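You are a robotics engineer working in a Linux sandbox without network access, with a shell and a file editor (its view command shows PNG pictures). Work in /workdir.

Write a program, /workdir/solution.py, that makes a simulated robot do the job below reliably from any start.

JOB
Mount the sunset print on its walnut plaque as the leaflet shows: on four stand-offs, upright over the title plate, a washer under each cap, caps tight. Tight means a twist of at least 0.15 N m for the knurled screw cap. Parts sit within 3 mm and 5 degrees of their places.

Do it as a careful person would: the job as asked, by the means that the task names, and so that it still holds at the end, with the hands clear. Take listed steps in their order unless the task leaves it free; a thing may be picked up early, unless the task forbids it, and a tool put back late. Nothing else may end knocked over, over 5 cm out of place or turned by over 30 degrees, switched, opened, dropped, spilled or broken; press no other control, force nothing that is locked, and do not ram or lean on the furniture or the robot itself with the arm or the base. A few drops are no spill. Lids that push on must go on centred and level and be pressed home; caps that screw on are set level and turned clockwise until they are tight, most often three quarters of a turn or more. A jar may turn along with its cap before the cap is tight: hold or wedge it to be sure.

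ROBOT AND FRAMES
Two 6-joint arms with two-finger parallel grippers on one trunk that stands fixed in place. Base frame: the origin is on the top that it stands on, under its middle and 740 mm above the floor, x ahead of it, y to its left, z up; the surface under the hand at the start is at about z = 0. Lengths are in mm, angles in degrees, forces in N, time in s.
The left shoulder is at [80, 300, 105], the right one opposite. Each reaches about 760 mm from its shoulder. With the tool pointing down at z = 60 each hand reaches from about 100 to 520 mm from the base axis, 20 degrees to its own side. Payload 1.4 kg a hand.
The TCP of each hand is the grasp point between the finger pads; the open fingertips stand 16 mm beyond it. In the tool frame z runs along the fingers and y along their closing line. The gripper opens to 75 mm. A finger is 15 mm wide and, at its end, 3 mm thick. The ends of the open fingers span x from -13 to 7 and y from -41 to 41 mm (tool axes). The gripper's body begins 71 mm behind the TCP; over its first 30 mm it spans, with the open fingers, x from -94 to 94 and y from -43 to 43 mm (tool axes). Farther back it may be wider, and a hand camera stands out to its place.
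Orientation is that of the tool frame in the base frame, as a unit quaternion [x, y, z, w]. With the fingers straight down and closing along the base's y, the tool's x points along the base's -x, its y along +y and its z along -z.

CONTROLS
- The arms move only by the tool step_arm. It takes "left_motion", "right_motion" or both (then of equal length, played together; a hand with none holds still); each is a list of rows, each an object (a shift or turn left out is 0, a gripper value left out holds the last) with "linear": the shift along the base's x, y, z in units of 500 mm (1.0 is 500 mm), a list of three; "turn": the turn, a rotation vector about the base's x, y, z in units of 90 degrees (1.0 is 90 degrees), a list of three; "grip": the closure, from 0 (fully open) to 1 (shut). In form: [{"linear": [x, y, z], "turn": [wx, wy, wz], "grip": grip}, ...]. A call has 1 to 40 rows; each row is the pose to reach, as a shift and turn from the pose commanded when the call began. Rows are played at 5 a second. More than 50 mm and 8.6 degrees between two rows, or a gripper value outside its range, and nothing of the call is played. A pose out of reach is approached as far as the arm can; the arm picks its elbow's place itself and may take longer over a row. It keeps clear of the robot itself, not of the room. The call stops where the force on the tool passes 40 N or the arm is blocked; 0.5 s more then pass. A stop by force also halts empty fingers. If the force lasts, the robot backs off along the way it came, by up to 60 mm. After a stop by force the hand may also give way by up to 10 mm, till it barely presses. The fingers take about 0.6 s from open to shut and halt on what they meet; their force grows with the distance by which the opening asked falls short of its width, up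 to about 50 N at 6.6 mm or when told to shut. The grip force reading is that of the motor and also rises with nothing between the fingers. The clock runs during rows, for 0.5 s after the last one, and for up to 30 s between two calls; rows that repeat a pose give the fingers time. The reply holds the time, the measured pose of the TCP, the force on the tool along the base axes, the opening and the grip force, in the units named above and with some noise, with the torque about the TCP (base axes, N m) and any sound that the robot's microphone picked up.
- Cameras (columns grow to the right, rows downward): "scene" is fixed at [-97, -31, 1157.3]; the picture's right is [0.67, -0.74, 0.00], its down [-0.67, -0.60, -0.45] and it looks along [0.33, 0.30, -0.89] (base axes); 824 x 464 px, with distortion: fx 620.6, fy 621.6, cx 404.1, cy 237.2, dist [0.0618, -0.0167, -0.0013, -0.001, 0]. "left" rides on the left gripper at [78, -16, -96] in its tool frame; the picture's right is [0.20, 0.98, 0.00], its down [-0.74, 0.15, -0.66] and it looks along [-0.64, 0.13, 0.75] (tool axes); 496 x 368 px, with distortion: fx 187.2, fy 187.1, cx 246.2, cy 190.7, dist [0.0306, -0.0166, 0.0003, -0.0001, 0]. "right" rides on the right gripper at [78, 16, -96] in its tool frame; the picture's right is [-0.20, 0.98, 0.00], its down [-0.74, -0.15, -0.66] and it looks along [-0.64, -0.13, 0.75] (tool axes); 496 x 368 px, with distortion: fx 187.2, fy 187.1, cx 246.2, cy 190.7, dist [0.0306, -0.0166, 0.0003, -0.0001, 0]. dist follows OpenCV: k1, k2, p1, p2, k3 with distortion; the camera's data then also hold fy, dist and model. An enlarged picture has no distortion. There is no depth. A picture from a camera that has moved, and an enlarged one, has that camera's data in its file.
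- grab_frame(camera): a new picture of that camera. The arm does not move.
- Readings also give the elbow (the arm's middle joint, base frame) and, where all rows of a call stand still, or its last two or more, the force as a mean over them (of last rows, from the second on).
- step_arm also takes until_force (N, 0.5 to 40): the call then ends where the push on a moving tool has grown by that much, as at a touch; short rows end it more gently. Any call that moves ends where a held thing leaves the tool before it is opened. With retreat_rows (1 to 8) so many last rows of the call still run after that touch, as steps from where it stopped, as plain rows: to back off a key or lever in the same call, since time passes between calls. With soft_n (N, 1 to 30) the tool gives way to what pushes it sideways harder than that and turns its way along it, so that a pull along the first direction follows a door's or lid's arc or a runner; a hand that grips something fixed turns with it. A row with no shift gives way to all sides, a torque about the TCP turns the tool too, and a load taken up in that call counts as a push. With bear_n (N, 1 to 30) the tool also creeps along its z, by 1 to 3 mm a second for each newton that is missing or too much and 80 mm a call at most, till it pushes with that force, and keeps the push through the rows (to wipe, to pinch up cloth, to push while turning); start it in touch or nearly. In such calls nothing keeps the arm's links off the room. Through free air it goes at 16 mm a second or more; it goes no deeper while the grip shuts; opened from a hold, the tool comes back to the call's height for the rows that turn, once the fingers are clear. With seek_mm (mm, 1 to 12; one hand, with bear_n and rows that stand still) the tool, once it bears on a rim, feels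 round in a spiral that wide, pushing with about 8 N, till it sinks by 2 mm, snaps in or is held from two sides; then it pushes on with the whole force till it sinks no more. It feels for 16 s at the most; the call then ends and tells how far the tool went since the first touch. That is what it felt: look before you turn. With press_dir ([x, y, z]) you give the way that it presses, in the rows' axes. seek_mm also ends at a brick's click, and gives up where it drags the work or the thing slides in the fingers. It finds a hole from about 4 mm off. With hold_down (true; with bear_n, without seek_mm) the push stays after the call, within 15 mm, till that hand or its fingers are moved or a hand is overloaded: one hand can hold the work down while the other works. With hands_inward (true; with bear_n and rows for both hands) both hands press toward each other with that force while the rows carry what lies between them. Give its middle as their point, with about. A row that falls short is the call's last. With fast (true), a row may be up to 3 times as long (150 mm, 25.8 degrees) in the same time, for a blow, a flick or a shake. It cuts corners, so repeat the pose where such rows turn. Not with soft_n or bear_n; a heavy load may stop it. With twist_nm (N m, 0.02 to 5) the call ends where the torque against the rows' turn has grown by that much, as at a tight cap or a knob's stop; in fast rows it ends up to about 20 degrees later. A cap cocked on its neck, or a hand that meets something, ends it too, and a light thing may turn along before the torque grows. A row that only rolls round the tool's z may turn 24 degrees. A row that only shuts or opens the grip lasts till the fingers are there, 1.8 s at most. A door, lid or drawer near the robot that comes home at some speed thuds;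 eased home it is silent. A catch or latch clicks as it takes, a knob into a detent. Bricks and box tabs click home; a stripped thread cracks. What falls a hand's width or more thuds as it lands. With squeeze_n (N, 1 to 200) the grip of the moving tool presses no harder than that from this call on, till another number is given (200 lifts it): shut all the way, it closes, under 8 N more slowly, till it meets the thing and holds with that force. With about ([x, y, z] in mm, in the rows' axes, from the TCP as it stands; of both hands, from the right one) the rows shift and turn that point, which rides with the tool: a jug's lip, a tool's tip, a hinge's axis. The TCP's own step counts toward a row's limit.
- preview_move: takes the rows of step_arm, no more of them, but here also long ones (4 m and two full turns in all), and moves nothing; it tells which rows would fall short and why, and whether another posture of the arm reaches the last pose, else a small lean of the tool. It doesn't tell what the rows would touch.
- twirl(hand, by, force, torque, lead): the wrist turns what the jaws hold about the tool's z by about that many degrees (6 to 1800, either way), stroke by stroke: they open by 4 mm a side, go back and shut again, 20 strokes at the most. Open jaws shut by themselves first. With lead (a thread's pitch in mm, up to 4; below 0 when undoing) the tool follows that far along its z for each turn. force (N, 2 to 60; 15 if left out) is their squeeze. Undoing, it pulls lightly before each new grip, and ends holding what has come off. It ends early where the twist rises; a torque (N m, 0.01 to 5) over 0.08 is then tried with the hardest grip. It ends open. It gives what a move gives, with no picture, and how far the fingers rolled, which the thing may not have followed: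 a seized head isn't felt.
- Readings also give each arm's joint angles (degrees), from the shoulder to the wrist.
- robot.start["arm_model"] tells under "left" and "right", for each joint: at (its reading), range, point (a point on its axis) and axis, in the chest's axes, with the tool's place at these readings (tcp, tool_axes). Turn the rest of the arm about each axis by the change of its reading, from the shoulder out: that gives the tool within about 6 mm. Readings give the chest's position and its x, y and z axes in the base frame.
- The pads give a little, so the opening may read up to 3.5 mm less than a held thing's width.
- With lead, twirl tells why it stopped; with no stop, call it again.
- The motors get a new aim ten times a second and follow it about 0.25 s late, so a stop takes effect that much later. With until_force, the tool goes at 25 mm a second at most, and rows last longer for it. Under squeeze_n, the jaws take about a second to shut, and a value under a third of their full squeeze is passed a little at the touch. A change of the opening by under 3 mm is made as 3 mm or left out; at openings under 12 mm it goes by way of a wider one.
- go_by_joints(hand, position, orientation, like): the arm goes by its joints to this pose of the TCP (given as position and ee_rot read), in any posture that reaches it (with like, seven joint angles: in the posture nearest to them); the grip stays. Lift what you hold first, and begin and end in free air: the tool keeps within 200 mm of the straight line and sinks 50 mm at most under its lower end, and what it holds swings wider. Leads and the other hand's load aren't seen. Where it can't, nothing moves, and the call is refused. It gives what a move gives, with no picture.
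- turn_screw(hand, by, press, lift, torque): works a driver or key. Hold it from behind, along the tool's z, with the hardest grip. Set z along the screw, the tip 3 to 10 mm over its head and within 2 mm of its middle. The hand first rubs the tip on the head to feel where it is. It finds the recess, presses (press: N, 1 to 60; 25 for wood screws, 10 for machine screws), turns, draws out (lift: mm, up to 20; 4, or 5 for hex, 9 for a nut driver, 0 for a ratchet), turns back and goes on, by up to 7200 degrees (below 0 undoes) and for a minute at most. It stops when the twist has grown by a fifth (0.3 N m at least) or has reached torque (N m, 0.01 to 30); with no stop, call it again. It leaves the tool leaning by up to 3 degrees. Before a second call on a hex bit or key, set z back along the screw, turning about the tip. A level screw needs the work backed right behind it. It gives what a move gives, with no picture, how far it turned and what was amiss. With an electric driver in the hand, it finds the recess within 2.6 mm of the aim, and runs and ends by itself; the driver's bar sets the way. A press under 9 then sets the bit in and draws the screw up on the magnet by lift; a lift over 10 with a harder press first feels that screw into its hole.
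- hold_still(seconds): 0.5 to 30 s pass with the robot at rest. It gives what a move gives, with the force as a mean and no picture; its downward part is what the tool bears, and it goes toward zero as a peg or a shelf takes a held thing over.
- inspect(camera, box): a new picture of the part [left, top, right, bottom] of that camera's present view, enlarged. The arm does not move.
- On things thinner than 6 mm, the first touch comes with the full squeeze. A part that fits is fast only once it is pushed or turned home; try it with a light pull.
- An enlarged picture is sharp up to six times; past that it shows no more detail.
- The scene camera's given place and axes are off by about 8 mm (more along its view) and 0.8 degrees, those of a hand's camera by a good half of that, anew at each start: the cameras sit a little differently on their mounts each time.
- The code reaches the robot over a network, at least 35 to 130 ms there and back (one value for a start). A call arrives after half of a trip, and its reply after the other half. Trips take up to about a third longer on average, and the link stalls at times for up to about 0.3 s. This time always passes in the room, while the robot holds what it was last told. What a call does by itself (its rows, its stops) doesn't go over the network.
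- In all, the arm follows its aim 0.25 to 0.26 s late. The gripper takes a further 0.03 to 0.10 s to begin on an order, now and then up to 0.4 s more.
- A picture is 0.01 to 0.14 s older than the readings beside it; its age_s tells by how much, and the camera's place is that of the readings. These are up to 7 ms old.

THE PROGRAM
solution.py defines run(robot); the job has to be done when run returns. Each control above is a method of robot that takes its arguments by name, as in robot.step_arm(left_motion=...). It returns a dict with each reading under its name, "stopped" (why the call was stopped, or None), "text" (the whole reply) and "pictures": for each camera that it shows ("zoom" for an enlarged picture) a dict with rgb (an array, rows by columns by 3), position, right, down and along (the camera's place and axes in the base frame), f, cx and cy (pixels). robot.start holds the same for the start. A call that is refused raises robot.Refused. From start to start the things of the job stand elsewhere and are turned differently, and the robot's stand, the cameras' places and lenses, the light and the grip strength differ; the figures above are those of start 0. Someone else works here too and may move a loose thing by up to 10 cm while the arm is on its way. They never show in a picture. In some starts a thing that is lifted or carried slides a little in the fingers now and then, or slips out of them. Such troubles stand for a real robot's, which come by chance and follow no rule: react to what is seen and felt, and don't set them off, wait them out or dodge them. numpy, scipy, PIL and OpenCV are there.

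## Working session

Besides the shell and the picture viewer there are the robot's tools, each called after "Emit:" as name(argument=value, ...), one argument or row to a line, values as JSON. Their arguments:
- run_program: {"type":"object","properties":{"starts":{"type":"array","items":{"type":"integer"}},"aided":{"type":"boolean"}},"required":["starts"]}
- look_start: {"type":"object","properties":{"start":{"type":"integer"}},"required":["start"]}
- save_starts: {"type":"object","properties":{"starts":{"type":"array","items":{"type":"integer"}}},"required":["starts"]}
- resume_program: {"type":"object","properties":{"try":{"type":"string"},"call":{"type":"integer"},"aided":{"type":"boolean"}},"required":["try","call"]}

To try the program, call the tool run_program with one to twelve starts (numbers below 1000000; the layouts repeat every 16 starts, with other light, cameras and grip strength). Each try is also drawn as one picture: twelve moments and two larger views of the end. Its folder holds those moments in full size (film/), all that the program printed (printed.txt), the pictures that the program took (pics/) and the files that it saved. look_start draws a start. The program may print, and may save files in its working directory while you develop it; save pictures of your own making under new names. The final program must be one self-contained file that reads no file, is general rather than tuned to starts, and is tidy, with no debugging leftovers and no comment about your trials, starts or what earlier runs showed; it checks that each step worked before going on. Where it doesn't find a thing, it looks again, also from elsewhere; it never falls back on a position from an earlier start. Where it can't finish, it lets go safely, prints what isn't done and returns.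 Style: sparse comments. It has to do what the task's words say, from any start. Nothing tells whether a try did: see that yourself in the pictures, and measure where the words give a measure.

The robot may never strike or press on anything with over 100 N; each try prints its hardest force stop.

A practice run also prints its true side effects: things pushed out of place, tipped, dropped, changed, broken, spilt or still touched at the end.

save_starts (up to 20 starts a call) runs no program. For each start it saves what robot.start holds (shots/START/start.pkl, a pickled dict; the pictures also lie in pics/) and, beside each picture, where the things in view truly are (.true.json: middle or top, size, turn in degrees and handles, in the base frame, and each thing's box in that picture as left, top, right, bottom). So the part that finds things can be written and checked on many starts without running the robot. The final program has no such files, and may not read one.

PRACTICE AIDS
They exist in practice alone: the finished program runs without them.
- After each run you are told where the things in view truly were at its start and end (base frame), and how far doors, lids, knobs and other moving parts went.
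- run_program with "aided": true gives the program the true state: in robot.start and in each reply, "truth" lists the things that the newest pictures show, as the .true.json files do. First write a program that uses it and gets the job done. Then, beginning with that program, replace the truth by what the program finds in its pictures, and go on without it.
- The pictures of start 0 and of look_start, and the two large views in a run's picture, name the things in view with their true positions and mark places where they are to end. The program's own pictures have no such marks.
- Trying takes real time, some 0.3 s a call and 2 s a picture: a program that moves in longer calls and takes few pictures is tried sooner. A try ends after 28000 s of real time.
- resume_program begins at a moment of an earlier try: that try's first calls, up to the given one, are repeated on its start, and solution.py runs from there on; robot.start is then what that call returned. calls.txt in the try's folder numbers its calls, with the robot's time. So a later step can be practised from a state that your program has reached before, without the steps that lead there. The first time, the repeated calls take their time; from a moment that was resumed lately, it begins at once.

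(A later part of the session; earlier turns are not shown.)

```bash
cd /workdir && cat src/hands.py src/caps.py
```

```text
PAD, TIPS, OPEN, LEAN = vec(-1., 0., 11.), vec((5., 0., 16.), (-5., 0., 16.), (-14.6, 0., 8.)), 40., 33.


class Hold:
    """A round part in the fingers: its middle in the tool frame, and the lean of the tool that sets it upright."""

    def __init__(self, kind, T):
        axis = T[:3, 2] * (-1 if kind is not CAP and T[2, 2] > 0 else 1)
        self.kind, self.middle, self.lean = kind, T[:3, 3], math.degrees(math.atan2(-axis[0], -axis[2]))
        self.taken, self.snags, self.depth, self.weight = self.held(), 0, 0., .35 * (kind is not WASHER)

    def held(self):
        return pose(down(0, self.lean).T, self.middle)

    def points(self):
        return app(self.held(), self.kind.hull())

    def foot(self):
        return app(self.held(), (0., 0., -self.kind.height / 2))

    def tool(self, foot, yaw, lean=None):
        """The tool's pose that puts the part's foot here."""
        R = down(yaw, self.lean if lean is None else lean)
        return pose(R, foot - R @ self.foot())

    def measure(self, arm, view):
        """Finds in a picture how the part sits in the fingers. Tells whether it was made out."""
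        arm.place(view)
        view = view.bare().covered(arm.hulls(), .2)
        view.T = arm.lens()
        best = first = track([view], self.kind.model, self.taken, doubt((2.5, 1., 1.), (.5, .7, .5)), (14, 14, 7, 3, 2), self.held())
        for tilt in (0., 22., -22., 45., -45.)[:0 if first.share() > .85 else 5 if self.kind is WASHER else 1]:
            fit = track([view], self.kind.model, self.held() @ pose(ry(tilt)), doubt((6., 2., 3.), (.5, 9., .5)), (40, 14, 7, 3, 2))
            best = max(best, fit, key=lambda f: f.share() + .1 * (f is first))
        if best.share() > .6:
            now = Hold(self.kind, best.T)
            self.middle, self.lean, self.taken = now.middle, now.lean, self.taken if best is first else now.taken
        print(f'    held {first.share():.2f} {best.share():.2f}', self.middle, f'{self.lean:.1f}')  #D
        return best.share() > .6

    def aim(self, arm, top):
        """Where the foot seems to be when it is on this stud's top; the pictures tell depth less well than direction."""
        return top + self.depth * unit(top - (arm.tool() @ arm.lens())[:3, 3])


def grasps(part, ground):
    """Tool poses that would hold a part by its flanks, each with a cost."""
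    upright, flat = abs(part.axis[2]) > .985, part.kind is WASHER
    tilt = math.degrees(math.acos(np.clip(part.axis[2], -1, 1)))
    for k, yaw in enumerate(np.arange(0., 360., 15.) if upright else heading(part.axis) + vec(0., 180.)):
        match = [] if upright or tilt > LEAN + 4 else [tilt if k else -tilt]
        for lean in [0., 12., -12., 22., -22., LEAN, -LEAN] + match:
            R = down(yaw, lean)
            p = part.middle + part.axis * (part.axis[2] > .5) * (not flat) - R @ PAD
            lift = max(0., ground + (.2 if flat else 2.5) - (TIPS @ R.T + p)[:, 2].min())
            for extra in (0., 3.)[:2 - flat]:
                yield (lean / 24) ** 2 + ((lift + extra) / 3.5) ** 2, pose(R, p + UP * (lift + extra))


class Hardware:
    """Brings the small parts of one kind to the studs."""
    ENTERED = 3.6

    def __init__(self, scene, kind):
        self.scene, self.kind, self.studs, self.placed = scene, kind, [0, 1, 2, 3], None

    def step(self):
        """Does what comes next. Tells whether every stud has its part."""
        arm = self.scene.holder()
        if self.placed:
            self.check(*self.placed)
            self.placed = None
        elif arm is None:
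            self.pick()
        else:
            _, k, yaw = self.seating(arm, arm.hold)
            arm.hold.snags += 1
            if k is None or arm.hold.snags > 3:
                self.set_down(arm)
            else:
                self.seat(arm, k, yaw)
                self.release(arm, k)
        return not self.studs and not self.placed

    def release(self, arm, k):
        self.studs.remove(k)
        self.scene.stack[k] += self.kind.height
        self.placed = arm, k
        self.let_go(arm)

    def recover(self):
        self.scene.recover()

    def give_up(self):
        if arm := self.scene.holder():
            self.set_down(arm)

    def seating(self, arm, hold):
        """The cheapest way to put a part that is held like this on a stud: cost, stud and yaw."""
        scene, best = self.scene, (np.inf, None, None)
        for k in self.studs * (-LEAN - 4 < hold.lean < 26):
            top = scene.stud(k)
            scene.furnish(arm, top, idle=False)
            for yaw in range(0, 360, 15):
                tools = [hold.tool(vec(*top[:2], z), yaw) for z in (self.drop(hold, k), top[2] + 18)]
                if (q := arm.solve(tools[0])) is not None:
                    cost = .4 - .4 * math.cos(math.radians(yaw - heading(scene.plaque.pose()[:3, 3] - top)))
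                    cost += (hold.lean / 24) ** 2 + abs(abs(q[5]) - 65) / 90
                    if cost < best[0]:
                        best = min(best, (cost + scene.strain(arm, tools, OPEN), k, yaw), key=lambda b: b[0])
        return best

    def drop(self, hold, k):
        """The height of the part's foot at which it is let go."""
        tips = ((TIPS - hold.foot()) @ down(0, hold.lean).T)[:, 2].min()
        under = SEAT[2] if self.kind is not BARREL else PLAQUE[2]
        return 46.5 if self.kind is CAP else max(self.scene.stack[k] + 3.5, under + 2. - tips)

    def plan(self, parts, arms):
        """The cheapest grasp of one of these parts, counting what must follow: cost, arm, part and tool pose."""
        scene, best, seats = self.scene, (np.inf, None, None, None), {}
        for part, arm in itertools.product(parts, arms):
            for cost, T in sorted(grasps(part, scene.support(part.middle)), key=lambda g: g[0]):
                q = arm.solve(T)
                if arm.chain.room(q) < 3 or (cost := cost + np.abs(q - arm.q).max() / 150 + 3 * part.snags) > best[0]:
                    continue
                hold = Hold(self.kind, inv(T) @ along(part.axis, part.middle))
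                if (key := (arm, round(hold.lean / 3))) not in seats:
                    seats[key] = min(self.seating(arm, hold)[0], 4.5 + max(0., abs(hold.lean) - LEAN) / 8)
                if (cost := cost + seats[key]) < best[0]:
                    scene.furnish(arm, part.middle, idle=False)
                    cost += scene.strain(arm, [shifted(T, h * UP) for h in (0, 12, 25)], OPEN)
                    best = min(best, (cost, arm, part, T), key=lambda b: b[0])
        return best

    def above(self, arm, T):
        """Joint angles from which to look at a grasp before making it."""
        return leaning(arm, shifted(T, 45 * UP))

    def pick(self):
        scene = self.scene
        parts = [part for part in scene.parts if part.kind is self.kind and part.votes[self.kind] > .45]
        cost, arm, part, T = self.plan(parts, scene.arms)
        if part is None:
            parts = [part for part in scene.parts if not part.examined and (part.kind is WASHER) == (self.kind is WASHER)]
            cost, arm, part, T = self.plan(parts, scene.arms)
        if part is None:
            scene.search()
            raise Setback(f'no {self.kind.name} can be seen and reached')
        print('pick', self.kind.name, arm.side, part.middle, f'{cost:.1f} of {len(parts)}')  #D
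        part.snags += 1
        scene.park(scene.other(arm))
        for _ in range(3):
            scene.travel(arm, self.above(arm, T), OPEN)
            if not self.examine(arm, part):
                return
            before, T = T, self.plan([part], [arm])[3]
            if T is None:
                raise Setback('a part cannot be grasped')
            if stride(T, before) < 30:
                break
        arm.slide(shifted(T, 22 * UP), within=2.5)
        arm.slide(T, within=1.5)
        arm.grip(0., 6, squeeze_n=45)
        print(f'  shut {arm.width:.1f}', gap(arm.tool(), T), arm.force)  #D
        if abs(arm.width + 1 - 2 * self.kind.radius) > 2.5:
            arm.grip(OPEN)
            raise Setback('the fingers missed the ' + self.kind.name)
        held = inv(arm.tool()) @ along(part.axis, part.middle)
        arm.hold = Hold(self.kind, shifted(held, (0., -held[1, 3], 0.)))
        scene.parts.remove(part)
        arm.slide(shifted(arm.tool(), 18 * UP))
        arm.follow([self.above(arm, T)], 20.)

    def examine(self, arm, part):
        """Takes a close look at where and how a part lies. Tells whether it is of the right kind."""
        scene, kind = self.scene, self.kind
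        wide = arm.look()
        for thing in scene.things:
            scene.follow(thing, wide)
        close, best = arm.zoom(part.middle, 75), None
        top, ground = part.middle + UP * kind.height / 2, scene.ground(kind, part.middle)
        for px in rounds(close, top, 34)[:2] + [close.project(top)]:
            fit = examine(close, px, ground, [WASHER] if kind is WASHER else [BARREL, CAP])[0]
            best = fit if best is None or fit.worth > best.worth else best
            if best.worth > .8:
                break
        print(f'  seen {best.kind.name} {best.worth:.2f}', best.T[:3, 3] - part.middle, best.T[:3, 2])  #D
        arm.robot.stash('examine', close, T=best.T, kind=best.kind.name)  #D
        if best.worth < .62:
            scene.parts.remove(part)
            scene.list_parts([wide])
            raise Setback(f'the {kind.name} is not where it was')
        part.middle, part.axis, part.weight = best.T[:3, 3], best.T[:3, 2], 9.
        part.votes, part.examined = {best.kind: 9.}, True
        if best.kind is not CAP and part.axis[2] < 0:
            part.axis = -part.axis
        scene.list_parts([wide])
        part.snags -= best.kind is not kind
        return best.kind is kind

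    def spots(self, arm):
        """Free places on the table, those handiest for the arm at the plaque first."""
        scene = self.scene
        scene.furnish()
        middle = scene.plaque.pose()[:3, 3]
        near = min(scene.arms, key=lambda a: np.linalg.norm(a.chain.base - middle))
        P = Map(16, (90, 560), (-500, 800)).xy.reshape(-1, 2)
        free = scene.room.distance(np.pad(P, ((0, 0), (0, 2))) + (0, 0, 2, 0))
        cost = sum((np.maximum(np.abs(np.linalg.norm(P - a.chain.base[:2], axis=1) - 300) - 110, 0) / 40) ** 2 for a in (near, arm))
        cost += np.linalg.norm(P - arm.tool()[:2, 3], axis=1) / 300 + np.maximum(70 - free, 0) / 10
        return P[np.argsort(cost + 99 * (free < 30))[:60:3]]

    def set_down(self, arm):
        """Stands the held part on the table as upright as can be, to take it again in a better way."""
        scene, hold, best = self.scene, arm.hold, (np.inf, None, None)
        for n, spot in enumerate(self.spots(arm)):
            scene.furnish(arm, idle=False)
            for yaw, lean in itertools.product(range(0, 360, 30), {np.clip(hold.lean, -m, m) for m in (22., LEAN, 42.)}):
                R = down(yaw, lean)
                low = min((hold.points() @ R.T)[:, 2].min() - 1., (TIPS @ R.T)[:, 2].min() - 1.5)
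                T = pose(R, vec(*(spot - (R @ hold.middle)[:2]), -low))
                if (cost := n / 6 + ((hold.lean - lean) / 14) ** 2) < best[0]:
                    cost += scene.strain(arm, [T, shifted(T, 30 * UP)], OPEN)
                    best = min(best, (cost, T, hold.lean - lean), key=lambda b: b[0])
        _, T, tilt = best
        if T is None:
            raise Setback('there is no room to set a part down')
        print('set down', app(T, hold.middle), tilt)  #D
        scene.travel(arm, self.above(arm, T))
        arm.slide(shifted(T, 12 * UP), within=2.)
        arm.slide(T, within=1.5)
        part = Part(app(arm.tool(), hold.middle))
        part.middle[2], part.votes = self.kind.height / 2, {self.kind: 9.}
        self.let_go(arm)
        scene.parts.append(part)

    def let_go(self, arm):
        arm.hold = None
        arm.grip(OPEN, 3)
        T = arm.tool()
        arm.slide(shifted(T, 20 * UP))
        arm.follow([self.above(arm, T)], 20.)

    def sight(self, arm, k):
        """Looks at the stud and the held part. Tells whether the part was made out."""
        if arm.width < self.kind.radius:
            raise Setback(f'the {self.kind.name} has left the fingers')
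        close = self.scene.sight(arm, k)
        seen = arm.hold.measure(arm, close)
        arm.robot.stash('sight', close, H=arm.hold.held(), kind=self.kind.name, k=k, stack=list(self.scene.stack), mounted=self.scene.mounted, plaque=self.scene.plaque.pose())  #D
        print('    miss', arm.misses(arm.hold.foot()[None], self.scene.stud(k))[0])  #D
        return seen

    def seat(self, arm, k, yaw):
        scene, hold, lean = self.scene, arm.hold, arm.hold.lean
        print('seat', k, yaw, f'{hold.lean:.1f}')  #D
        scene.travel(arm, arm.solve(hold.tool(scene.stud(k) + 18 * UP, yaw)))
        self.sight(arm, k)
        for _ in range(4):
            if abs(hold.lean - lean) > 7:
                raise Setback(f'the {self.kind.name} has turned in the fingers')
            arm.slide(hold.tool(scene.stud(k) + 5 * UP, yaw), within=2.)
            for _ in range(3):
                arm.line_up(hold.foot()[None], hold.aim(arm, scene.stud(k)), 4.5, .45)
                self.sight(arm, k)
                if np.linalg.norm(arm.misses(hold.foot()[None], hold.aim(arm, scene.stud(k)))[0, :2]) < .6:
                    break
            if self.thread(arm, k):
                if app(arm.tool(), hold.foot())[2] > self.drop(hold, k) + 2:
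                    arm.slide(hold.tool(vec(*scene.stud(k)[:2], self.drop(hold, k)), yaw), 6.)
                return
            arm.dip(hold.foot(), scene.stud(k)[2] + 7.)
        raise Setback(f'the {self.kind.name} does not go on the stud')

    def thread(self, arm, k):
        """Lowers the part, and tells whether the stud has gone into it."""
        hold, lean = arm.hold, arm.hold.lean
        for depth in (6., 8.5):
            arm.dip(hold.foot(), hold.aim(arm, self.scene.stud(k))[2] - depth)
            felt = (self.scene.stud(k) - app(arm.tool(), hold.foot()))[2]
            known = self.sight(arm, k)
            seen = self.scene.stud(k) - app(arm.tool(), hold.foot())
            print(f'  dip {felt:.1f}', seen, arm.aim - arm.q, arm.force)  #D
            if abs(hold.lean - lean) > 12 or self.kind is WASHER and not known:
                return False
            if (felt + seen[2]) / 2 > self.ENTERED:
                return np.linalg.norm(seen[:2]) < 3
            if (felt + seen[2]) / 2 < self.ENTERED - 1.5:
                break
        if abs(hold.lean - lean) < 4:
            hold.depth += .7 * (np.clip(1.2 * seen[2], -3., 3.) - hold.depth)
        return False

    def height(self, arm, k, close, z, play):
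        """How high the middle of the part on this stud is, about z; None if the picture shows no such part."""
        T = pose(p=vec(*self.scene.stud(k)[:2], z))
        fit = track([close], self.kind.model, T, doubt(play, 1.), (20, 10, 5, 2))
        arm.robot.stash('check', close, T=fit.T, kind=self.kind.name)  #D
        print(f'  check {fit.share():.2f} {fit.hits()} z {fit.T[2, 3]:.1f}', gap(fit.T, T))  #D
        return fit.T[2, 3] if fit.share() > .5 and np.linalg.norm(gap(fit.T, T)[:2]) < 4 else None

    def check(self, arm, k):
        """Makes sure that the part has come to rest on its stud, if need be from a second place."""
        scene, z = self.scene, self.scene.stack[k] - self.kind.height / 2
        near = np.linalg.norm(arm.tool()[:3, 3] - scene.stud(k)) < 70
        if not near or self.height(arm, k, arm.zoom(scene.stud(k), 75), z, (1.5, 1.5, .7)) is None:
            scene.regard(arm, scene.stud(k), 165.)
            if self.height(arm, k, scene.sight(arm, k), z, (1., 1., .7)) is None:
                self.missing(arm, k, z - self.kind.height / 2)

    def missing(self, arm, k, stack):
        """Searches for a part that should be on this stud; it may be leaning against it."""
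        self.studs.append(k)
        self.scene.stack[k], self.placed = stack, None
        self.scene.search([arm])
        if all(math.dist(part.middle[:2], self.scene.stud(k)[:2]) > 15 for part in self.scene.parts):
            self.scene.parts.append(part := Part(self.scene.stud(k) - UP))
            part.votes, part.snags = {self.kind: 1.}, -2
        raise Setback(f'the {self.kind.name} is not on its stud')


class Caps(Hardware):
    """Sets the caps on the studs and screws them down."""
    ENTERED, START, HOME, WIDE, THREAD, FIRM = 2.4, 52.6, 49., 34., 1340., .36

    def __init__(self, scene):
        super().__init__(scene, CAP)
        self.turned, self.first = 0., None

    def release(self, arm, k):
        self.turned, self.first = 0., None
        self.scene.stack[k] = self.START - CAP.height / 2
        super().release(arm, k)

    def around(self, k, yaw, lean=0., z=51.5):
        R = down(yaw, lean)
        return pose(R, vec(*self.scene.stud(k)[:2], z) - R @ PAD)

    def arc(self, arm, k, lean):
        """The longest run of yaws, clockwise, through which this arm can turn the cap."""
        self.scene.furnish(arm, self.scene.stud(k), idle=False)
        best, run, roll = [], [], None
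        for yaw in range(720, 0, -10):
            T = self.around(k, yaw, lean)
            if self.scene.strain(arm, [T], self.WIDE, 4.) > 1.2:
                run = []
                continue
            roll, last = arm.solve(T)[5], roll
            run = (run if run and abs(roll - last) < 40 else []) + [yaw]
            best = max(best, run, key=len)
        spare = max(0, len(best) - 21) // 2
        return best[spare:spare + 21]

    def swing(self, arm, k, lean, start, end, z, pace, **options):
        """Turns the hand about the stud."""
        yaws = np.linspace(start, end, int(abs(end - start) / 2.5) + 2)
        arm.follow([arm.solve(self.around(k, yaw, lean, z)) for yaw in yaws], pace, **options)

    def stroke(self, arm, k, lean, start, end):
        """Grips the cap, turns it and goes back: fast with a grip that would slip, near the end slowly. Tells whether it is tight."""
        slow = self.turned + start - end > self.THREAD - 250
        arm.grip(0., 5, squeeze_n=200 if slow else 35)
        if abs(arm.width + 1 - 2 * CAP.radius) > 3:
            raise Setback('the fingers missed the cap')
        try:
            self.swing(arm, k, lean, start, end, 50., 34. if slow else 85., twist_nm=.2, fast=not slow)
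            resisted = arm.torque[2] > .2
        except Stopped:
            resisted = True
        turned = (start - heading(-arm.tool()[:3, 0]) + 30) % 360 - 30
        print(f'  stroke {slow} {resisted} w {arm.width:.1f} turned {turned:.0f} of {self.turned:.0f}', arm.aim - arm.q, arm.force, arm.torque, app(arm.tool(), PAD) - self.scene.stud(k))  #D
        self.turned += turned
        tight = resisted and arm.width > CAP.radius and self.withstands(arm, k, lean, start - turned)
        arm.grip(self.WIDE, 3)
        self.swing(arm, k, lean, start - turned, start, 51.5, 85., fast=True)
        return tight

    def withstands(self, arm, k, lean, yaw):
        """Twists on in small steps with the hardest grip, till the wrist bears well over the twist that is asked."""
        arm.grip(0., 2, squeeze_n=200)
        for ahead in range(2, 21, 2):
            arm.follow([arm.solve(self.around(k, yaw - ahead, lean, 50.))])
            print(f'   twist {ahead} {wrap(yaw - heading(-arm.tool()[:3, 0])):.1f} {arm.torque[2]:.2f}')  #D
            if arm.torque[2] > self.FIRM:
                return True
            if ahead > 5 and arm.torque[2] < .13:
                break
        return False

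    def level(self, arm, k):
        z = self.height(arm, k, self.scene.sight(arm, k), self.START - 3.6 * min(1., self.turned / self.THREAD), (.6, .6, 3.))
        self.first = self.first or z
        return z

    def check(self, arm, k):
        """Turns the cap until it is tight and has come down."""
        scene = self.scene
        ways = [(arm, lean, self.arc(arm, k, lean)) for arm in scene.arms for lean in (0., 12., -12.)]
        arm, lean, yaws = max(ways, key=lambda w: min(len(w[2]), 15) - abs(w[1]) / 3 - 2 * (w[0] in scene.parked))
        print('tighten', k, arm.side, lean, yaws[:1], len(yaws))  #D
        if len(yaws) < 4:
            raise Setback('there is no room to turn a cap')
        scene.park(scene.other(arm))
        scene.travel(arm, leaning(arm, self.around(k, yaws[0], lean, 85.)), self.WIDE)
        seen, self.first = self.level(arm, k), self.first
        arm.slide(self.around(k, yaws[0], lean), within=1.5)
        if self.level(arm, k) is None and seen is None:
            self.missing(arm, k, SEAT[2] + WASHER.height)
        for n in itertools.count(1):
            if self.turned > 2 * self.THREAD or n > 40:
                raise Setback('a cap does not get tight')
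            tight = self.stroke(arm, k, lean, yaws[0], yaws[-1])
            if tight or n % 4 == 0:
                z = self.level(arm, k)
                if tight and z and (z < self.first - 2 or z < self.HOME + 1.5):
                    break
            arm.slide(self.around(k, yaws[0], lean), within=2.)
        scene.stack[k] = self.HOME + CAP.height / 2
        arm.slide(shifted(arm.tool(), 30 * UP))
```

```bash
cd /workdir && cat src/arm.py src/room.py
```

```text
VERBOSE = False  #D
class Setback(Exception):
    """A step went wrong in a way that another try may mend."""


class Stopped(Setback):
    """The robot ended a move early."""


def stride(A, B):
    """The size of a step between two poses in mm, a turn counted like the shift that takes as long."""
    d = gap(A, B)
    return max(np.linalg.norm(d[:3]), 5.6 * np.linalg.norm(d[3:]))


def fewest_turns(J, off):
    """Joint turns that undo an error, by the joints whose jerks disturb least."""
    J, off, best = np.r_[J, np.diag([.25] * 5 + [.08])], np.r_[off, np.zeros(6)], []
    for used in map(np.array, list(itertools.product((0, 1), repeat=6))[1:]):
        turns = -np.linalg.lstsq(J * used, off, rcond=None)[0] * used
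        jerks = np.log1p((.15 * np.linalg.norm(J, axis=0)) ** 2) @ used
        best.append((jerks + 2.5 * np.sum((off + J @ turns) ** 2), np.clip(turns, -4, 4)))
    return min(best, key=lambda b: b[0])[1]


class Arm:
    """One arm. Joint angles are as read; poses are true ones, as far as the belief knows the arm's errors."""
    SOFT, FRICTION = vec(.7, .7, .7, 3., 3., 3.), vec(.45, .2, .2, .55, .55, .75)
    LOCAL = np.r_[[1.2] * 3, [.3] * 3]

    def __init__(self, robot, side, belief):
        self.robot, self.side, self.belief = robot, side, belief
        self.chain = Chain(side, robot.start['arm_model'][side], robot.start['chest position'][2])
        self.trim, self.kick, self.gain, self.hold = np.zeros((2, 6)), np.zeros((2, 6)), np.ones(3), None
        # base shift, joint offsets, camera shift and turn, backlash, what remains near the present posture
        self.at = belief.add(np.r_[np.zeros(15), [.1] * 6, np.zeros(6)],
                             np.r_[[25.] * 3, 1., 1., 1., 4., 3., 3., [6.] * 3, [.5] * 3, [.05] * 6, self.LOCAL])
        self.aim = self.q = self.angles(robot.start)
        self.note(robot.start)
        home = self.chain.fk(self.q)
        self.mount = inv(home) @ View(robot.start['pictures'][side]).T
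        belief.learn(lambda x: gap(self.tool(x=x), home)[:3], self.at, doubt(4., 0.)[:3, :3])
        self.wide = self.make_view(robot.start['pictures'][side])

    def angles(self, reply):
        """The joint angles, refined by the position, which is read more finely."""
        q = self.chain.angles(reply[self.side + '_joint angles'])
        p = self.chain.fk(q)[:3, 3]
        J = np.stack([(self.chain.fk(q + d * 1e-3)[:3, 3] - p) * 1e3 for d in np.eye(6)], 1)
        return q + np.linalg.solve(J.T @ J + 9 * np.eye(6), J.T @ (reply[self.side + '_position'] - p))

    def note(self, reply):
        q = self.angles(reply)
        self.belief.fade(self.at[21:], .985 * self.near(q), self.LOCAL)
        self.q, self.joints = q, list(reply[self.side + '_joint angles'])
        self.width, self.squeeze = reply[self.side + '_width'], reply[self.side + '_grip_force']
        self.force, self.torque = vec(*reply[self.side + '_wrist_force']), vec(*reply[self.side + '_ft_torque'])
        low, high = self.lags(q)
        self.slack = np.clip(1.3 * (2 * (self.aim - q) - low - high) / (high - low), -1, 1)

    def near(self, q):
        return math.exp(-(np.abs(q - self.q).max() / 50) ** 2)

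    def lags(self, q):
        """By how much the joints trail their aims on their ways down and up, from weight and friction."""
        F = np.array(self.chain.frames(q))
        axes = F[range(6), :3, (2, 1, 1, 1, 2, 0)]

        def torque(p, weight, joints=6):
            return weight / 1000 * np.cross(axes, p - F[:6, :3, 3])[:, 2] * (np.arange(6) < joints)

        own = torque(F[2, :3, 3], 8.8, 2) + torque(F[3, :3, 3], 7.4, 3) + torque(app(F[6], (-30., 0., -105.)), 9.8)
        load = torque(app(F[6], self.hold.held()[:3, 3]), self.hold.weight) if self.hold else 0.
        friction = self.FRICTION + .25 * self.SOFT * np.abs(own + load)
        return self.SOFT * (load + .06 * own) + np.outer((-1, 1), friction) + self.trim

    def tool(self, q=None, slack=0., x=None, local=1.):
        e = (self.belief.x if x is None else x)[self.at]
        if q is None:
            q, slack = self.q, self.slack
        return moved(shifted(self.chain.fk(q + e[3:9] - e[15:21] * slack), e[:3]), local * e[21:])

    def pose(self, x=None):
        return self.tool(x=x)

    def lens(self, x=None):
        """The camera's pose in the tool frame."""
        return moved(self.mount, (self.belief.x if x is None else x)[self.at][9:15])

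    def solve(self, T):
        e = self.belief.x[self.at]
        q = self.chain.ik(shifted(moved(T, -e[21:]), -e[:3]))
        return None if q is None else q - e[3:9]

    def make_view(self, pic):
        view = View(pic, self.gain)
        view.source, view.q, view.slack, view.width = self, self.q, self.slack, self.width
        self.gain = view.gain
        self.place(view)
        return view.covered(self.hulls() + self.load())

    def hulls(self):
        return [app(self.tool(), hull) for hull in hand_hulls(self.width)]

    def load(self):
        return [app(self.tool(), self.hold.points())] if self.hold else []

    def camera(self, view, x=None):
        return self.tool(view.q, view.slack, x, self.near(view.q)) @ self.lens(x)

    def shake(self, view):
        """How far (mm, degrees) the camera may have been from there."""
        return self.LOCAL * math.sqrt(1.02 - self.near(view.q) ** 2)

    def place(self, view):
        view.T = self.camera(view)

    def find_fingers(self, views):
        """Learns from the fingers' outline where the camera sits on the hand."""
        bare = [v.bare() for v in views]
        for v in bare:
            v.T = self.mount
        along = self.mount[:3, 2]
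        fit = max((track(bare, finger_model, np.eye(4), doubt(6., .3), (14, 8, 4, 2, 2), pose(p=d * along))
                   for d in (-7, 0, 7)), key=Fit.hits)
        tip = vec(3., 0., 12.)
        seen = app(inv(self.mount) @ fit.T, tip)
        if fit.share() > .55 and fit.spread(tip) < 1.5:
            self.belief.learn(lambda x: app(self.lens(x), seen) - tip, self.at, np.eye(3) * .7 ** 2)

    def call(self, name, **args):
        reply = getattr(self.robot, name)(**args)
        self.note(reply)
        return reply

    def play(self, aims, grip=None, **options):
        """Plays joint aims as rows."""
        fk, rows, last = self.chain.fk, [], self.aim
        for aim in aims:
            aim = np.clip(aim, self.chain.lo + .1, self.chain.hi - .1)
            n = int(stride(fk(aim), fk(last)) / (138 if options.get('fast') else 46)) + 1
            rows += [last + (aim - last) * (i + 1) / n for i in range(n)]
            last = aim
        for i in range(0, len(rows), 40):
            part = rows[i:i + 40]
            steps = [gap(fk(aim), fk(self.aim)) for aim in part]
            motion = [{'linear': (d[:3] / 500).tolist(), 'turn': (d[3:] / 90).tolist()} for d in steps]
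            if grip is not None:
                motion = [dict(row, grip=1 - grip / 75) for row in motion]
            self.aim = part[-1]
            reply = self.call('step_arm', **{self.side + '_motion': motion}, **options)
            if reply['stopped']:
                self.aim = self.q
                raise Stopped(reply['stopped'])
            if 'out of reach' in reply['text']:
                short = np.abs(self.aim - self.q).max()
                self.settle()
                if short > 5:
                    raise Setback('a pose is out of reach')

    def settle(self):
        """Makes the commanded pose, from which rows count, the present one."""
        q = self.q
        T = self.chain.fk(q)
        with contextlib.suppress(self.robot.Refused):
            reply = self.robot.go_by_joints(hand=self.side, position=T[:3, 3].tolist(), like=self.joints,
                                            orientation=Rot.from_matrix(T[:3, :3]).as_quat().tolist())
            self.aim = q
            self.note(reply)

    def follow(self, path, pace=34., **options):
        """Goes through these joint angles, aiming ahead by what friction holds back."""
        if any(q is None for q in path):
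            raise Setback('a pose is out of reach')
        points = np.array([self.q, *path])
        tools = [self.chain.fk(q) for q in points]
        lengths = [max(stride(a, b), 4 * np.abs(p - q).max(), 1e-3)
                   for a, b, p, q in zip(tools, tools[1:], points, points[1:])]
        marks = np.r_[0, np.cumsum(lengths)]
        left, stops = min(1.5, pace), [marks[-1]]
        while stops[0] > 1.3 * left:
            stops.insert(0, stops[0] - left)
            left = min(3 * left, pace)
        stops = np.union1d(stops, [m for m, d in zip(marks[1:], lengths) if d > 20])
        last, aims = self.q, []
        low, high = self.lags(last)
        side = (self.aim - last - low) / (high - low)
        for s in stops:
            q = vec(*(np.interp(s, marks, column) for column in points.T))
            side = np.where((np.ptp(points, axis=0) > .15) & (q != last), q > last, np.clip(side, 0, 1))
            low, high = self.lags(q)
            aims.append(q + low + side * (high - low))
            last = q
        self.play(aims + aims[-1:], **options)
        for j in np.nonzero((np.abs(points[-1] - points[-2]) > 1.5) & (np.abs(self.q - last) < .7) & (self.hold is None))[0]:
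            self.trim[int(side[j]), j] += .1 * (last - self.q)[j]

    def straight(self, T, start=None):
        """Joint angles along a straight line to this pose, or None."""
        start = self.tool() if start is None else start
        n = int(stride(T, start) / 12) + 1
        path = [self.solve(moved(start, gap(T, start) * (i + 1) / n)) for i in range(n)]
        return None if min(map(self.chain.room, path)) < -1.5 else path

    def slide(self, T, pace=12., within=None):
        """Goes straight to a pose, and corrects until it is within so many mm."""
        path = self.straight(T)
        if path is None:
            raise Setback('a pose is out of reach')
        self.follow(path, pace)
        self.kick = np.zeros((2, 6))
        for _ in range(5 * (within is not None)):
            turns = path[-1] - self.q
            if np.linalg.norm(gap(T, self.tool())[:3]) < within or np.abs(turns).max() < .2:
                break
            self.adjust(turns * (np.abs(turns) >= .2))

    def jog(self, *goals):
        """Turns some joints a little, step after step; the others are left to their friction."""
        aims, q = [self.aim], self.q
        for goal in goals:
            low, high = self.lags(goal) + self.kick
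            aim = np.where(goal == q, aims[-1], goal + np.where(goal > q, high, low))
            # with the wrist nearly folded, a sudden step would upset its other joints
            rows = 1 + int(np.abs(aim - aims[-1]).max() * min(6., abs(math.tan(math.radians(q[4])))) / 2)
            aims, q = [*aims, *np.linspace(aims[-1], aim, rows + 1)[1:], aim, aim], goal
        self.play(aims[1:])

    def adjust(self, turns, back=np.zeros(6)):
        """Turns joints, some after a step back, and learns by how much they fall short."""
        goal = self.q + turns
        self.jog(*[self.q + back] * int(back.any()), goal)
        for j in np.nonzero(turns)[0]:
            side = int(turns[j] > back[j])
            self.kick[side, j] = np.clip(self.kick[side, j] + .45 * (goal - self.q)[j], -1, 1)

    def misses(self, points, goals, turns=0.):
        """By how much (x, y) points of the tool would miss their goals if the shoulder alone took them down, and their heights."""
        at, on = (app(self.tool(self.q + turns + d, self.slack), points) for d in (0., .01 * np.eye(6)[1]))
        off, way = at - goals, on - at
        return off - way * off[:, 2:] / way[:, 2:] * (1, 1, 0)

    def line_up(self, points, goals, height, within, over=2.5):
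        """Brings points of the tool over their goals. Joints move in jerks, so as few as will do are tried until it fits."""
        scale = vec(within, within, over)
        for n in range(30):
            off = self.misses(points, goals)
            left = (off - height * UP) / scale
            if np.linalg.norm(left, axis=1).max() < 1 + n / 30:
                return
            J = np.stack([(self.misses(points, goals, .01 * d) - off) * 100 for d in np.eye(6)], -1)
            rise, J = J[:, 2].mean(0), (J / scale[:, None]).reshape(-1, 6) / math.sqrt(len(off))
            turns = fewest_turns(J, left.ravel() / math.sqrt(len(off)))
            back = np.where(np.abs(rise) > .5, np.sign(rise), -np.sign(self.slack + 1e-6))
            start = self.q  #D
            self.adjust(turns, .6 * back * (turns != 0) * (np.abs(turns) < .35))
            if VERBOSE: print('      up', n, off.round(1).tolist(), turns, self.q - start)  #D
        print('    line_up gave up', off)  #D

    def dip(self, point, z):
        """Takes a point of the tool to this height by the shoulder alone, which does not make it skid where it touches."""
        shoulder = np.eye(6)[1]
        at, on = (app(self.tool(self.q + d * shoulder, self.slack), point)[2] for d in (0., 1.))
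        self.jog(self.q + shoulder * (z - at) / (on - at))

    def grip(self, width, rows=2, **options):
        self.play([self.aim] * rows, grip=width, **options)

    def widen(self, width):
        """Opens the fingers in small steps, so that they push what they meet and do not strike it."""
        steps = np.arange(width, self.width + 3., -3.3)[::-1]
        self.call('step_arm', **{self.side + '_motion': [{'grip': 1 - w / 75} for w in (*steps, width)]})

    def picture(self, name, **args):
        """A picture taken at rest."""
        for _ in range(3):
            pic, = getattr(self.robot, name)(camera=self.side, **args)['pictures'].values()
            if stride(View(pic).T, self.chain.fk(self.q) @ self.mount) < 1.2:
                break
            self.call('hold_still', seconds=.5)
        return self.make_view(pic)

    def look(self):
        self.wide = self.picture('grab_frame')
        return self.wide

    def zoom(self, point, span):
        """An enlarged picture, span mm wide at this point."""
        return self.picture('inspect', box=self.wide.box(app(inv(self.tool() @ self.lens()), point), span))


FIST = vec((-5., 0., -5., 35.), (-40., 0., -70., 72.), (-44., 0., -150., 45.), (70., 0., -108., 40.))


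@functools.cache
def hand_points(sign, width):
    """Balls (x, y, z, radius) that stand for the camera, the wrist and the hand, in the tool frame."""
    side = 16. * sign
    out = [(76, side, -114, 18), (80, side, -100, 16), (-44, 0, -125, 35), (-44, 0, -166, 36)]
    out += [(x, side * (x + 20) / 100, -122, 9) for x in (5, 25, 45)]
    out += [(x, y, z, 14) for x in (-79, -56, -33, -10) for y in (-31, 0, 31) for z in (-80, -92)]
    for z, far, thick in ((16, -5, 2.5), (8, -14.5, 3), (0, -20, 4.2), (-15, -30, 6.5), (-30, -40, 12), (-45, -50, 18),
                          (-62, -62, 26)):
        out += [(x, s * (width / 2 + y), z, 0) for x in np.linspace(far, 7 - .06 * z, 3 if z > -20 else 5)
                for y in (0, thick) for s in (-1, 1)]
    return vec(*out)


@functools.cache
def hand_faces(width):
    return [ConvexHull(hull).equations for hull in hand_hulls(width)]


def arm_points(arm, path, width, hold=None):
    """For each of these joint angles: balls on the hand and forearm, how far the hand is from its own arm, the tool's pose."""
    hand, errors = hand_points(arm.chain.sign, round(width)), arm.belief.x[arm.at]
    if hold:
        hand = np.r_[hand, np.pad(hold.points(), ((0, 0), (0, 1)))]
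    F = np.array([arm.chain.frames(q + errors[3:9]) for q in path])
    F[..., :3, 3] += errors[:3]
    P = hand[:, :3] @ F[:, 6, :3, :3].transpose(0, 2, 1) + F[:, 6, None, :3, 3]
    base, shoulder, elbow, wrist = np.moveaxis(F[:, :4, None, :3, 3], 1, 0)

    def off(P, a, b):
        s = np.clip(((P - a) * (b - a)).sum(-1) / ((b - a) ** 2).sum(-1), 0, 1)
        return np.linalg.norm(P - a - s[..., None] * (b - a), axis=-1)

    own = np.minimum(off(P, shoulder, elbow) - 47, off(P, base - 105 * UP, base - 30 * UP) - 45) - hand[:, 3]
    own = np.minimum(own.min(1), off(P[:, :2], wrist, elbow + 60 * F[:, 2, None, :3, 2]).min(1) - 52)
    P = np.concatenate([P, wrist + (elbow - wrist) * np.linspace(0, .75, 4)[:, None]], 1)
    return np.dstack([P, np.broadcast_to(np.r_[hand[:, 3], 44, 38, 38, 38], P.shape[:2])]), own, F[:, 6]


def arm_balls(arm, q, hold=None):
    """A few balls round the forearm, the hand and what it holds."""
    balls = np.r_[FIST, np.pad(hold.points(), ((0, 0), (0, 1)), constant_values=10.)] if hold else FIST
    return np.r_[arm_points(arm, [q], arm.width)[0][0, -4:], np.c_[app(arm.tool(q), balls[:, :3]), balls[:, 3]]]


def arm_hulls(arm, q, width):
    """Convex sets of points round the links, the hand and the camera."""
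    errors, tool = arm.belief.x[arm.at], arm.tool(q)
    joints = [F[:3, 3] + errors[:3] for F in arm.chain.frames(q + errors[3:9])]
    wrist, lens = app(tool, (-44., 0., -120.)), (tool @ arm.lens())[:3, 3]
    links = [(joints[0] - 80 * UP, joints[1], 48), (*joints[1:3], 48), (*joints[2:4], 46), (joints[3], joints[4], 42),
             (joints[4], wrist, 36), (wrist, lens, 12), (lens, lens, 24)]
    ball = unit(vec(*(d for d in itertools.product((-1, 0, 1), repeat=3) if any(d))))
    return [app(tool, hull) for hull in hand_hulls(width)] + [np.r_[a + r * ball, b + r * ball] for a, b, r in links]


class Room:
    """What the arms must keep clear of."""
    TRUNK, CLUTTER = (0., 0., 48., 900.), 32.

    def __init__(self):
        self.grid, self.explained = Map(8), False
        self.blocks, self.posts, self.balls = [], [], []

    def chart(self, views):
        """Where the top is bare, where things stand on it, and where it ends at the wall and the leaflets."""
        grid, bare = self.grid, 0
        for view in views:
            view.source.place(view)
            c, weight = grid.seen(view, 0.)
            bare = bare + np.array([weight * is_table(c), weight])
        x, y = grid.xy[..., 0], grid.xy[..., 1]
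        bare = ndimage.binary_opening((bare[0] > .3 * bare[1]) & (bare[1] > .002), np.ones((2, 2)))
        self.wall = y[0][bare[(x[:, 0] > 80) & (x[:, 0] < 640)].sum(0) > 6].max()
        for T, size, _ in self.blocks:
            self.explained |= within(app(inv(T), np.dstack([grid.xy, 0 * x])), size, 30)
        for px, py, r, top in self.posts:
            self.explained |= np.hypot(x - px, y - py) < r + 18 + top / 3 * (top < 100)
        bare |= self.explained
        tall = ndimage.binary_opening(~bare, np.ones((9, 9)), border_value=1) & (x > 400) & (y < self.wall - 30)
        self.fronts = ndimage.minimum_filter1d(np.where(tall, x, 720.).min(0), 5)
        self.open = ndimage.distance_transform_edt(bare | ~ndimage.binary_opening(~bare, np.ones((2, 2)))) * grid.step - 8

    def front(self, y):
        return np.interp(y, self.grid.xy[0, :, 1], self.fronts)

    def distance(self, P):
        """How far each ball is from the nearest thing; tall things count as 12 mm nearer."""
        x, y, z, r = np.moveaxis(P, -1, 0)
        d = np.minimum(self.wall - y, (self.front(y) + z / 2 - x) * .89) - 12
        d = np.minimum(d, np.maximum(self.grid.read(self.open, P), z - self.CLUTTER))
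        for T, size, low in self.blocks:
            out = np.abs(app(inv(T), P[..., :3])[..., :2]) - size[:2]
            out = np.concatenate([out, np.maximum(z - size[2], low - z)[..., None]], -1)
            d = np.minimum(d, np.linalg.norm(np.maximum(out, 0), axis=-1) + np.minimum(out.max(-1), 0))
        for px, py, radius, top in [self.TRUNK, *self.posts]:
            side, over = np.hypot(x - px, y - py) - radius - 12 * (top > 100), z - top
            d = np.minimum(d, np.hypot(np.maximum(side, 0), np.maximum(over, 0)) + np.minimum(np.maximum(side, over), 0))
        for *centre, radius in self.balls:
            d = np.minimum(d, np.linalg.norm(P[..., :3] - centre, axis=-1) - radius - 12)
        return d - r

    def clearance(self, arm, path, width, hold=None):
        """The least distance kept at each of these joint angles. Only the fingers may come down to the table."""
        P, own, tools = arm_points(arm, path, width, hold)
        d = np.minimum(self.distance(P), np.where(P[..., 3] > 0, P[..., 2] - P[..., 3], 8 * P[..., 2] + 8))
        d = np.minimum(d.min(1), own)
        pins = vec(*((x, y, top - low) for x, y, r, top in self.posts if r < 5 for low in (2, 9, 16)))
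        if len(pins):
            pins = (pins - tools[:, None, :3, 3]) @ tools[:, :3, :3]
            for faces in hand_faces(round(width)) + ([ConvexHull(hold.points()).equations] if hold else []):
                d = np.minimum(d, (pins @ faces[:, :3].T + faces[:, 3]).max(2).min(1) - 3)
        return d

    def passes(self, arm, path, width, margin):
        """Whether a path in the joints keeps the margin, or near its ends what they keep."""
        dense = np.concatenate([np.linspace(a, b, int(np.abs(a - b).max() / 2) + 2) for a, b in zip(path, path[1:])])
        d = self.clearance(arm, dense, width, arm.hold)
        tips = np.array([arm.chain.fk(q)[:3, 3] for q in dense])
        need = [min(d[i], margin) - 1 + .15 * np.linalg.norm(tips - tips[i], axis=1) for i in (0, -1)]
        return d[-1] > 0 and (d >= np.minimum(np.minimum(*need), margin)).all()

    def route(self, arm, start, goal, width, margin=12.):
        """A clear path in the joints, or None."""
        def raised(q, by):
            return [q for q in [leaning(arm, shifted(arm.tool(q), by * UP))] if q is not None]

        def tucked(q):
            return [vec(q[0], 8., 84., 78., .5 * q[4], q[5])]

        choices = [([], []), (raised(start, 45), []), ([], raised(goal, 45)), (raised(start, 45), raised(goal, 45)),
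                   (raised(start, 90), raised(goal, 90))]
        choices += [(a + tucked(start), tucked(goal) + b) for a, b in choices[3:]]
        for a, b in choices:
            if self.passes(arm, [start, *a, *b, goal], width, margin):
                return [*a, *b, goal]
        path = self.explore(arm, start, goal, width, margin)
        for i in range(len(path) - 2, 0, -1):
            if self.passes(arm, [path[i - 1], path[i + 1]], width, margin):
                del path[i]
        return path[1:] or None

    def explore(self, arm, start, goal, width, margin):
        """Grows random paths from both ends till two of them meet."""
        rng, trees = np.random.default_rng(0), ([[start]], [[goal]])
        for n in range(1200 if self.clearance(arm, [goal], width, arm.hold)[0] > 0 else 0):
            via = start + (goal - start) * rng.random(6) + rng.normal(0, 1, 6) * (20, 18, 25, 25, 30, 30) - (0, 10, 15, 0, 0, 0)
            own, other = (min(trees[(n + k) % 2], key=lambda path: np.linalg.norm(path[-1] - via)) for k in (0, 1))
            via = own[-1] + (via - own[-1]) * min(1., 45 / np.linalg.norm(via - own[-1]))
            if arm.chain.room(via) > 2 and self.clearance(arm, [via], width, arm.hold)[0] > margin + 3:
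                if self.passes(arm, [own[-1], via], width, margin):
                    trees[n % 2].append(own + [via])
                    if self.passes(arm, [via, other[-1]], width, margin):
                        return (own + [via] + other[::-1])[::-1 if n % 2 else 1]
        return []


def leaning(arm, T, room=2.5):
    """Joint angles for this pose, the fingers swung outward as far as that takes."""
    across = np.cross(unit((T[:3, 3] - arm.chain.base) * [1, 1, 0]), UP)
    for lean in range(0, 49, 4):
        q = arm.solve(pose(rotv(lean * across) @ T[:3, :3], T[:3, 3]))
        if arm.chain.room(q) > room:
            return q
    return None
```

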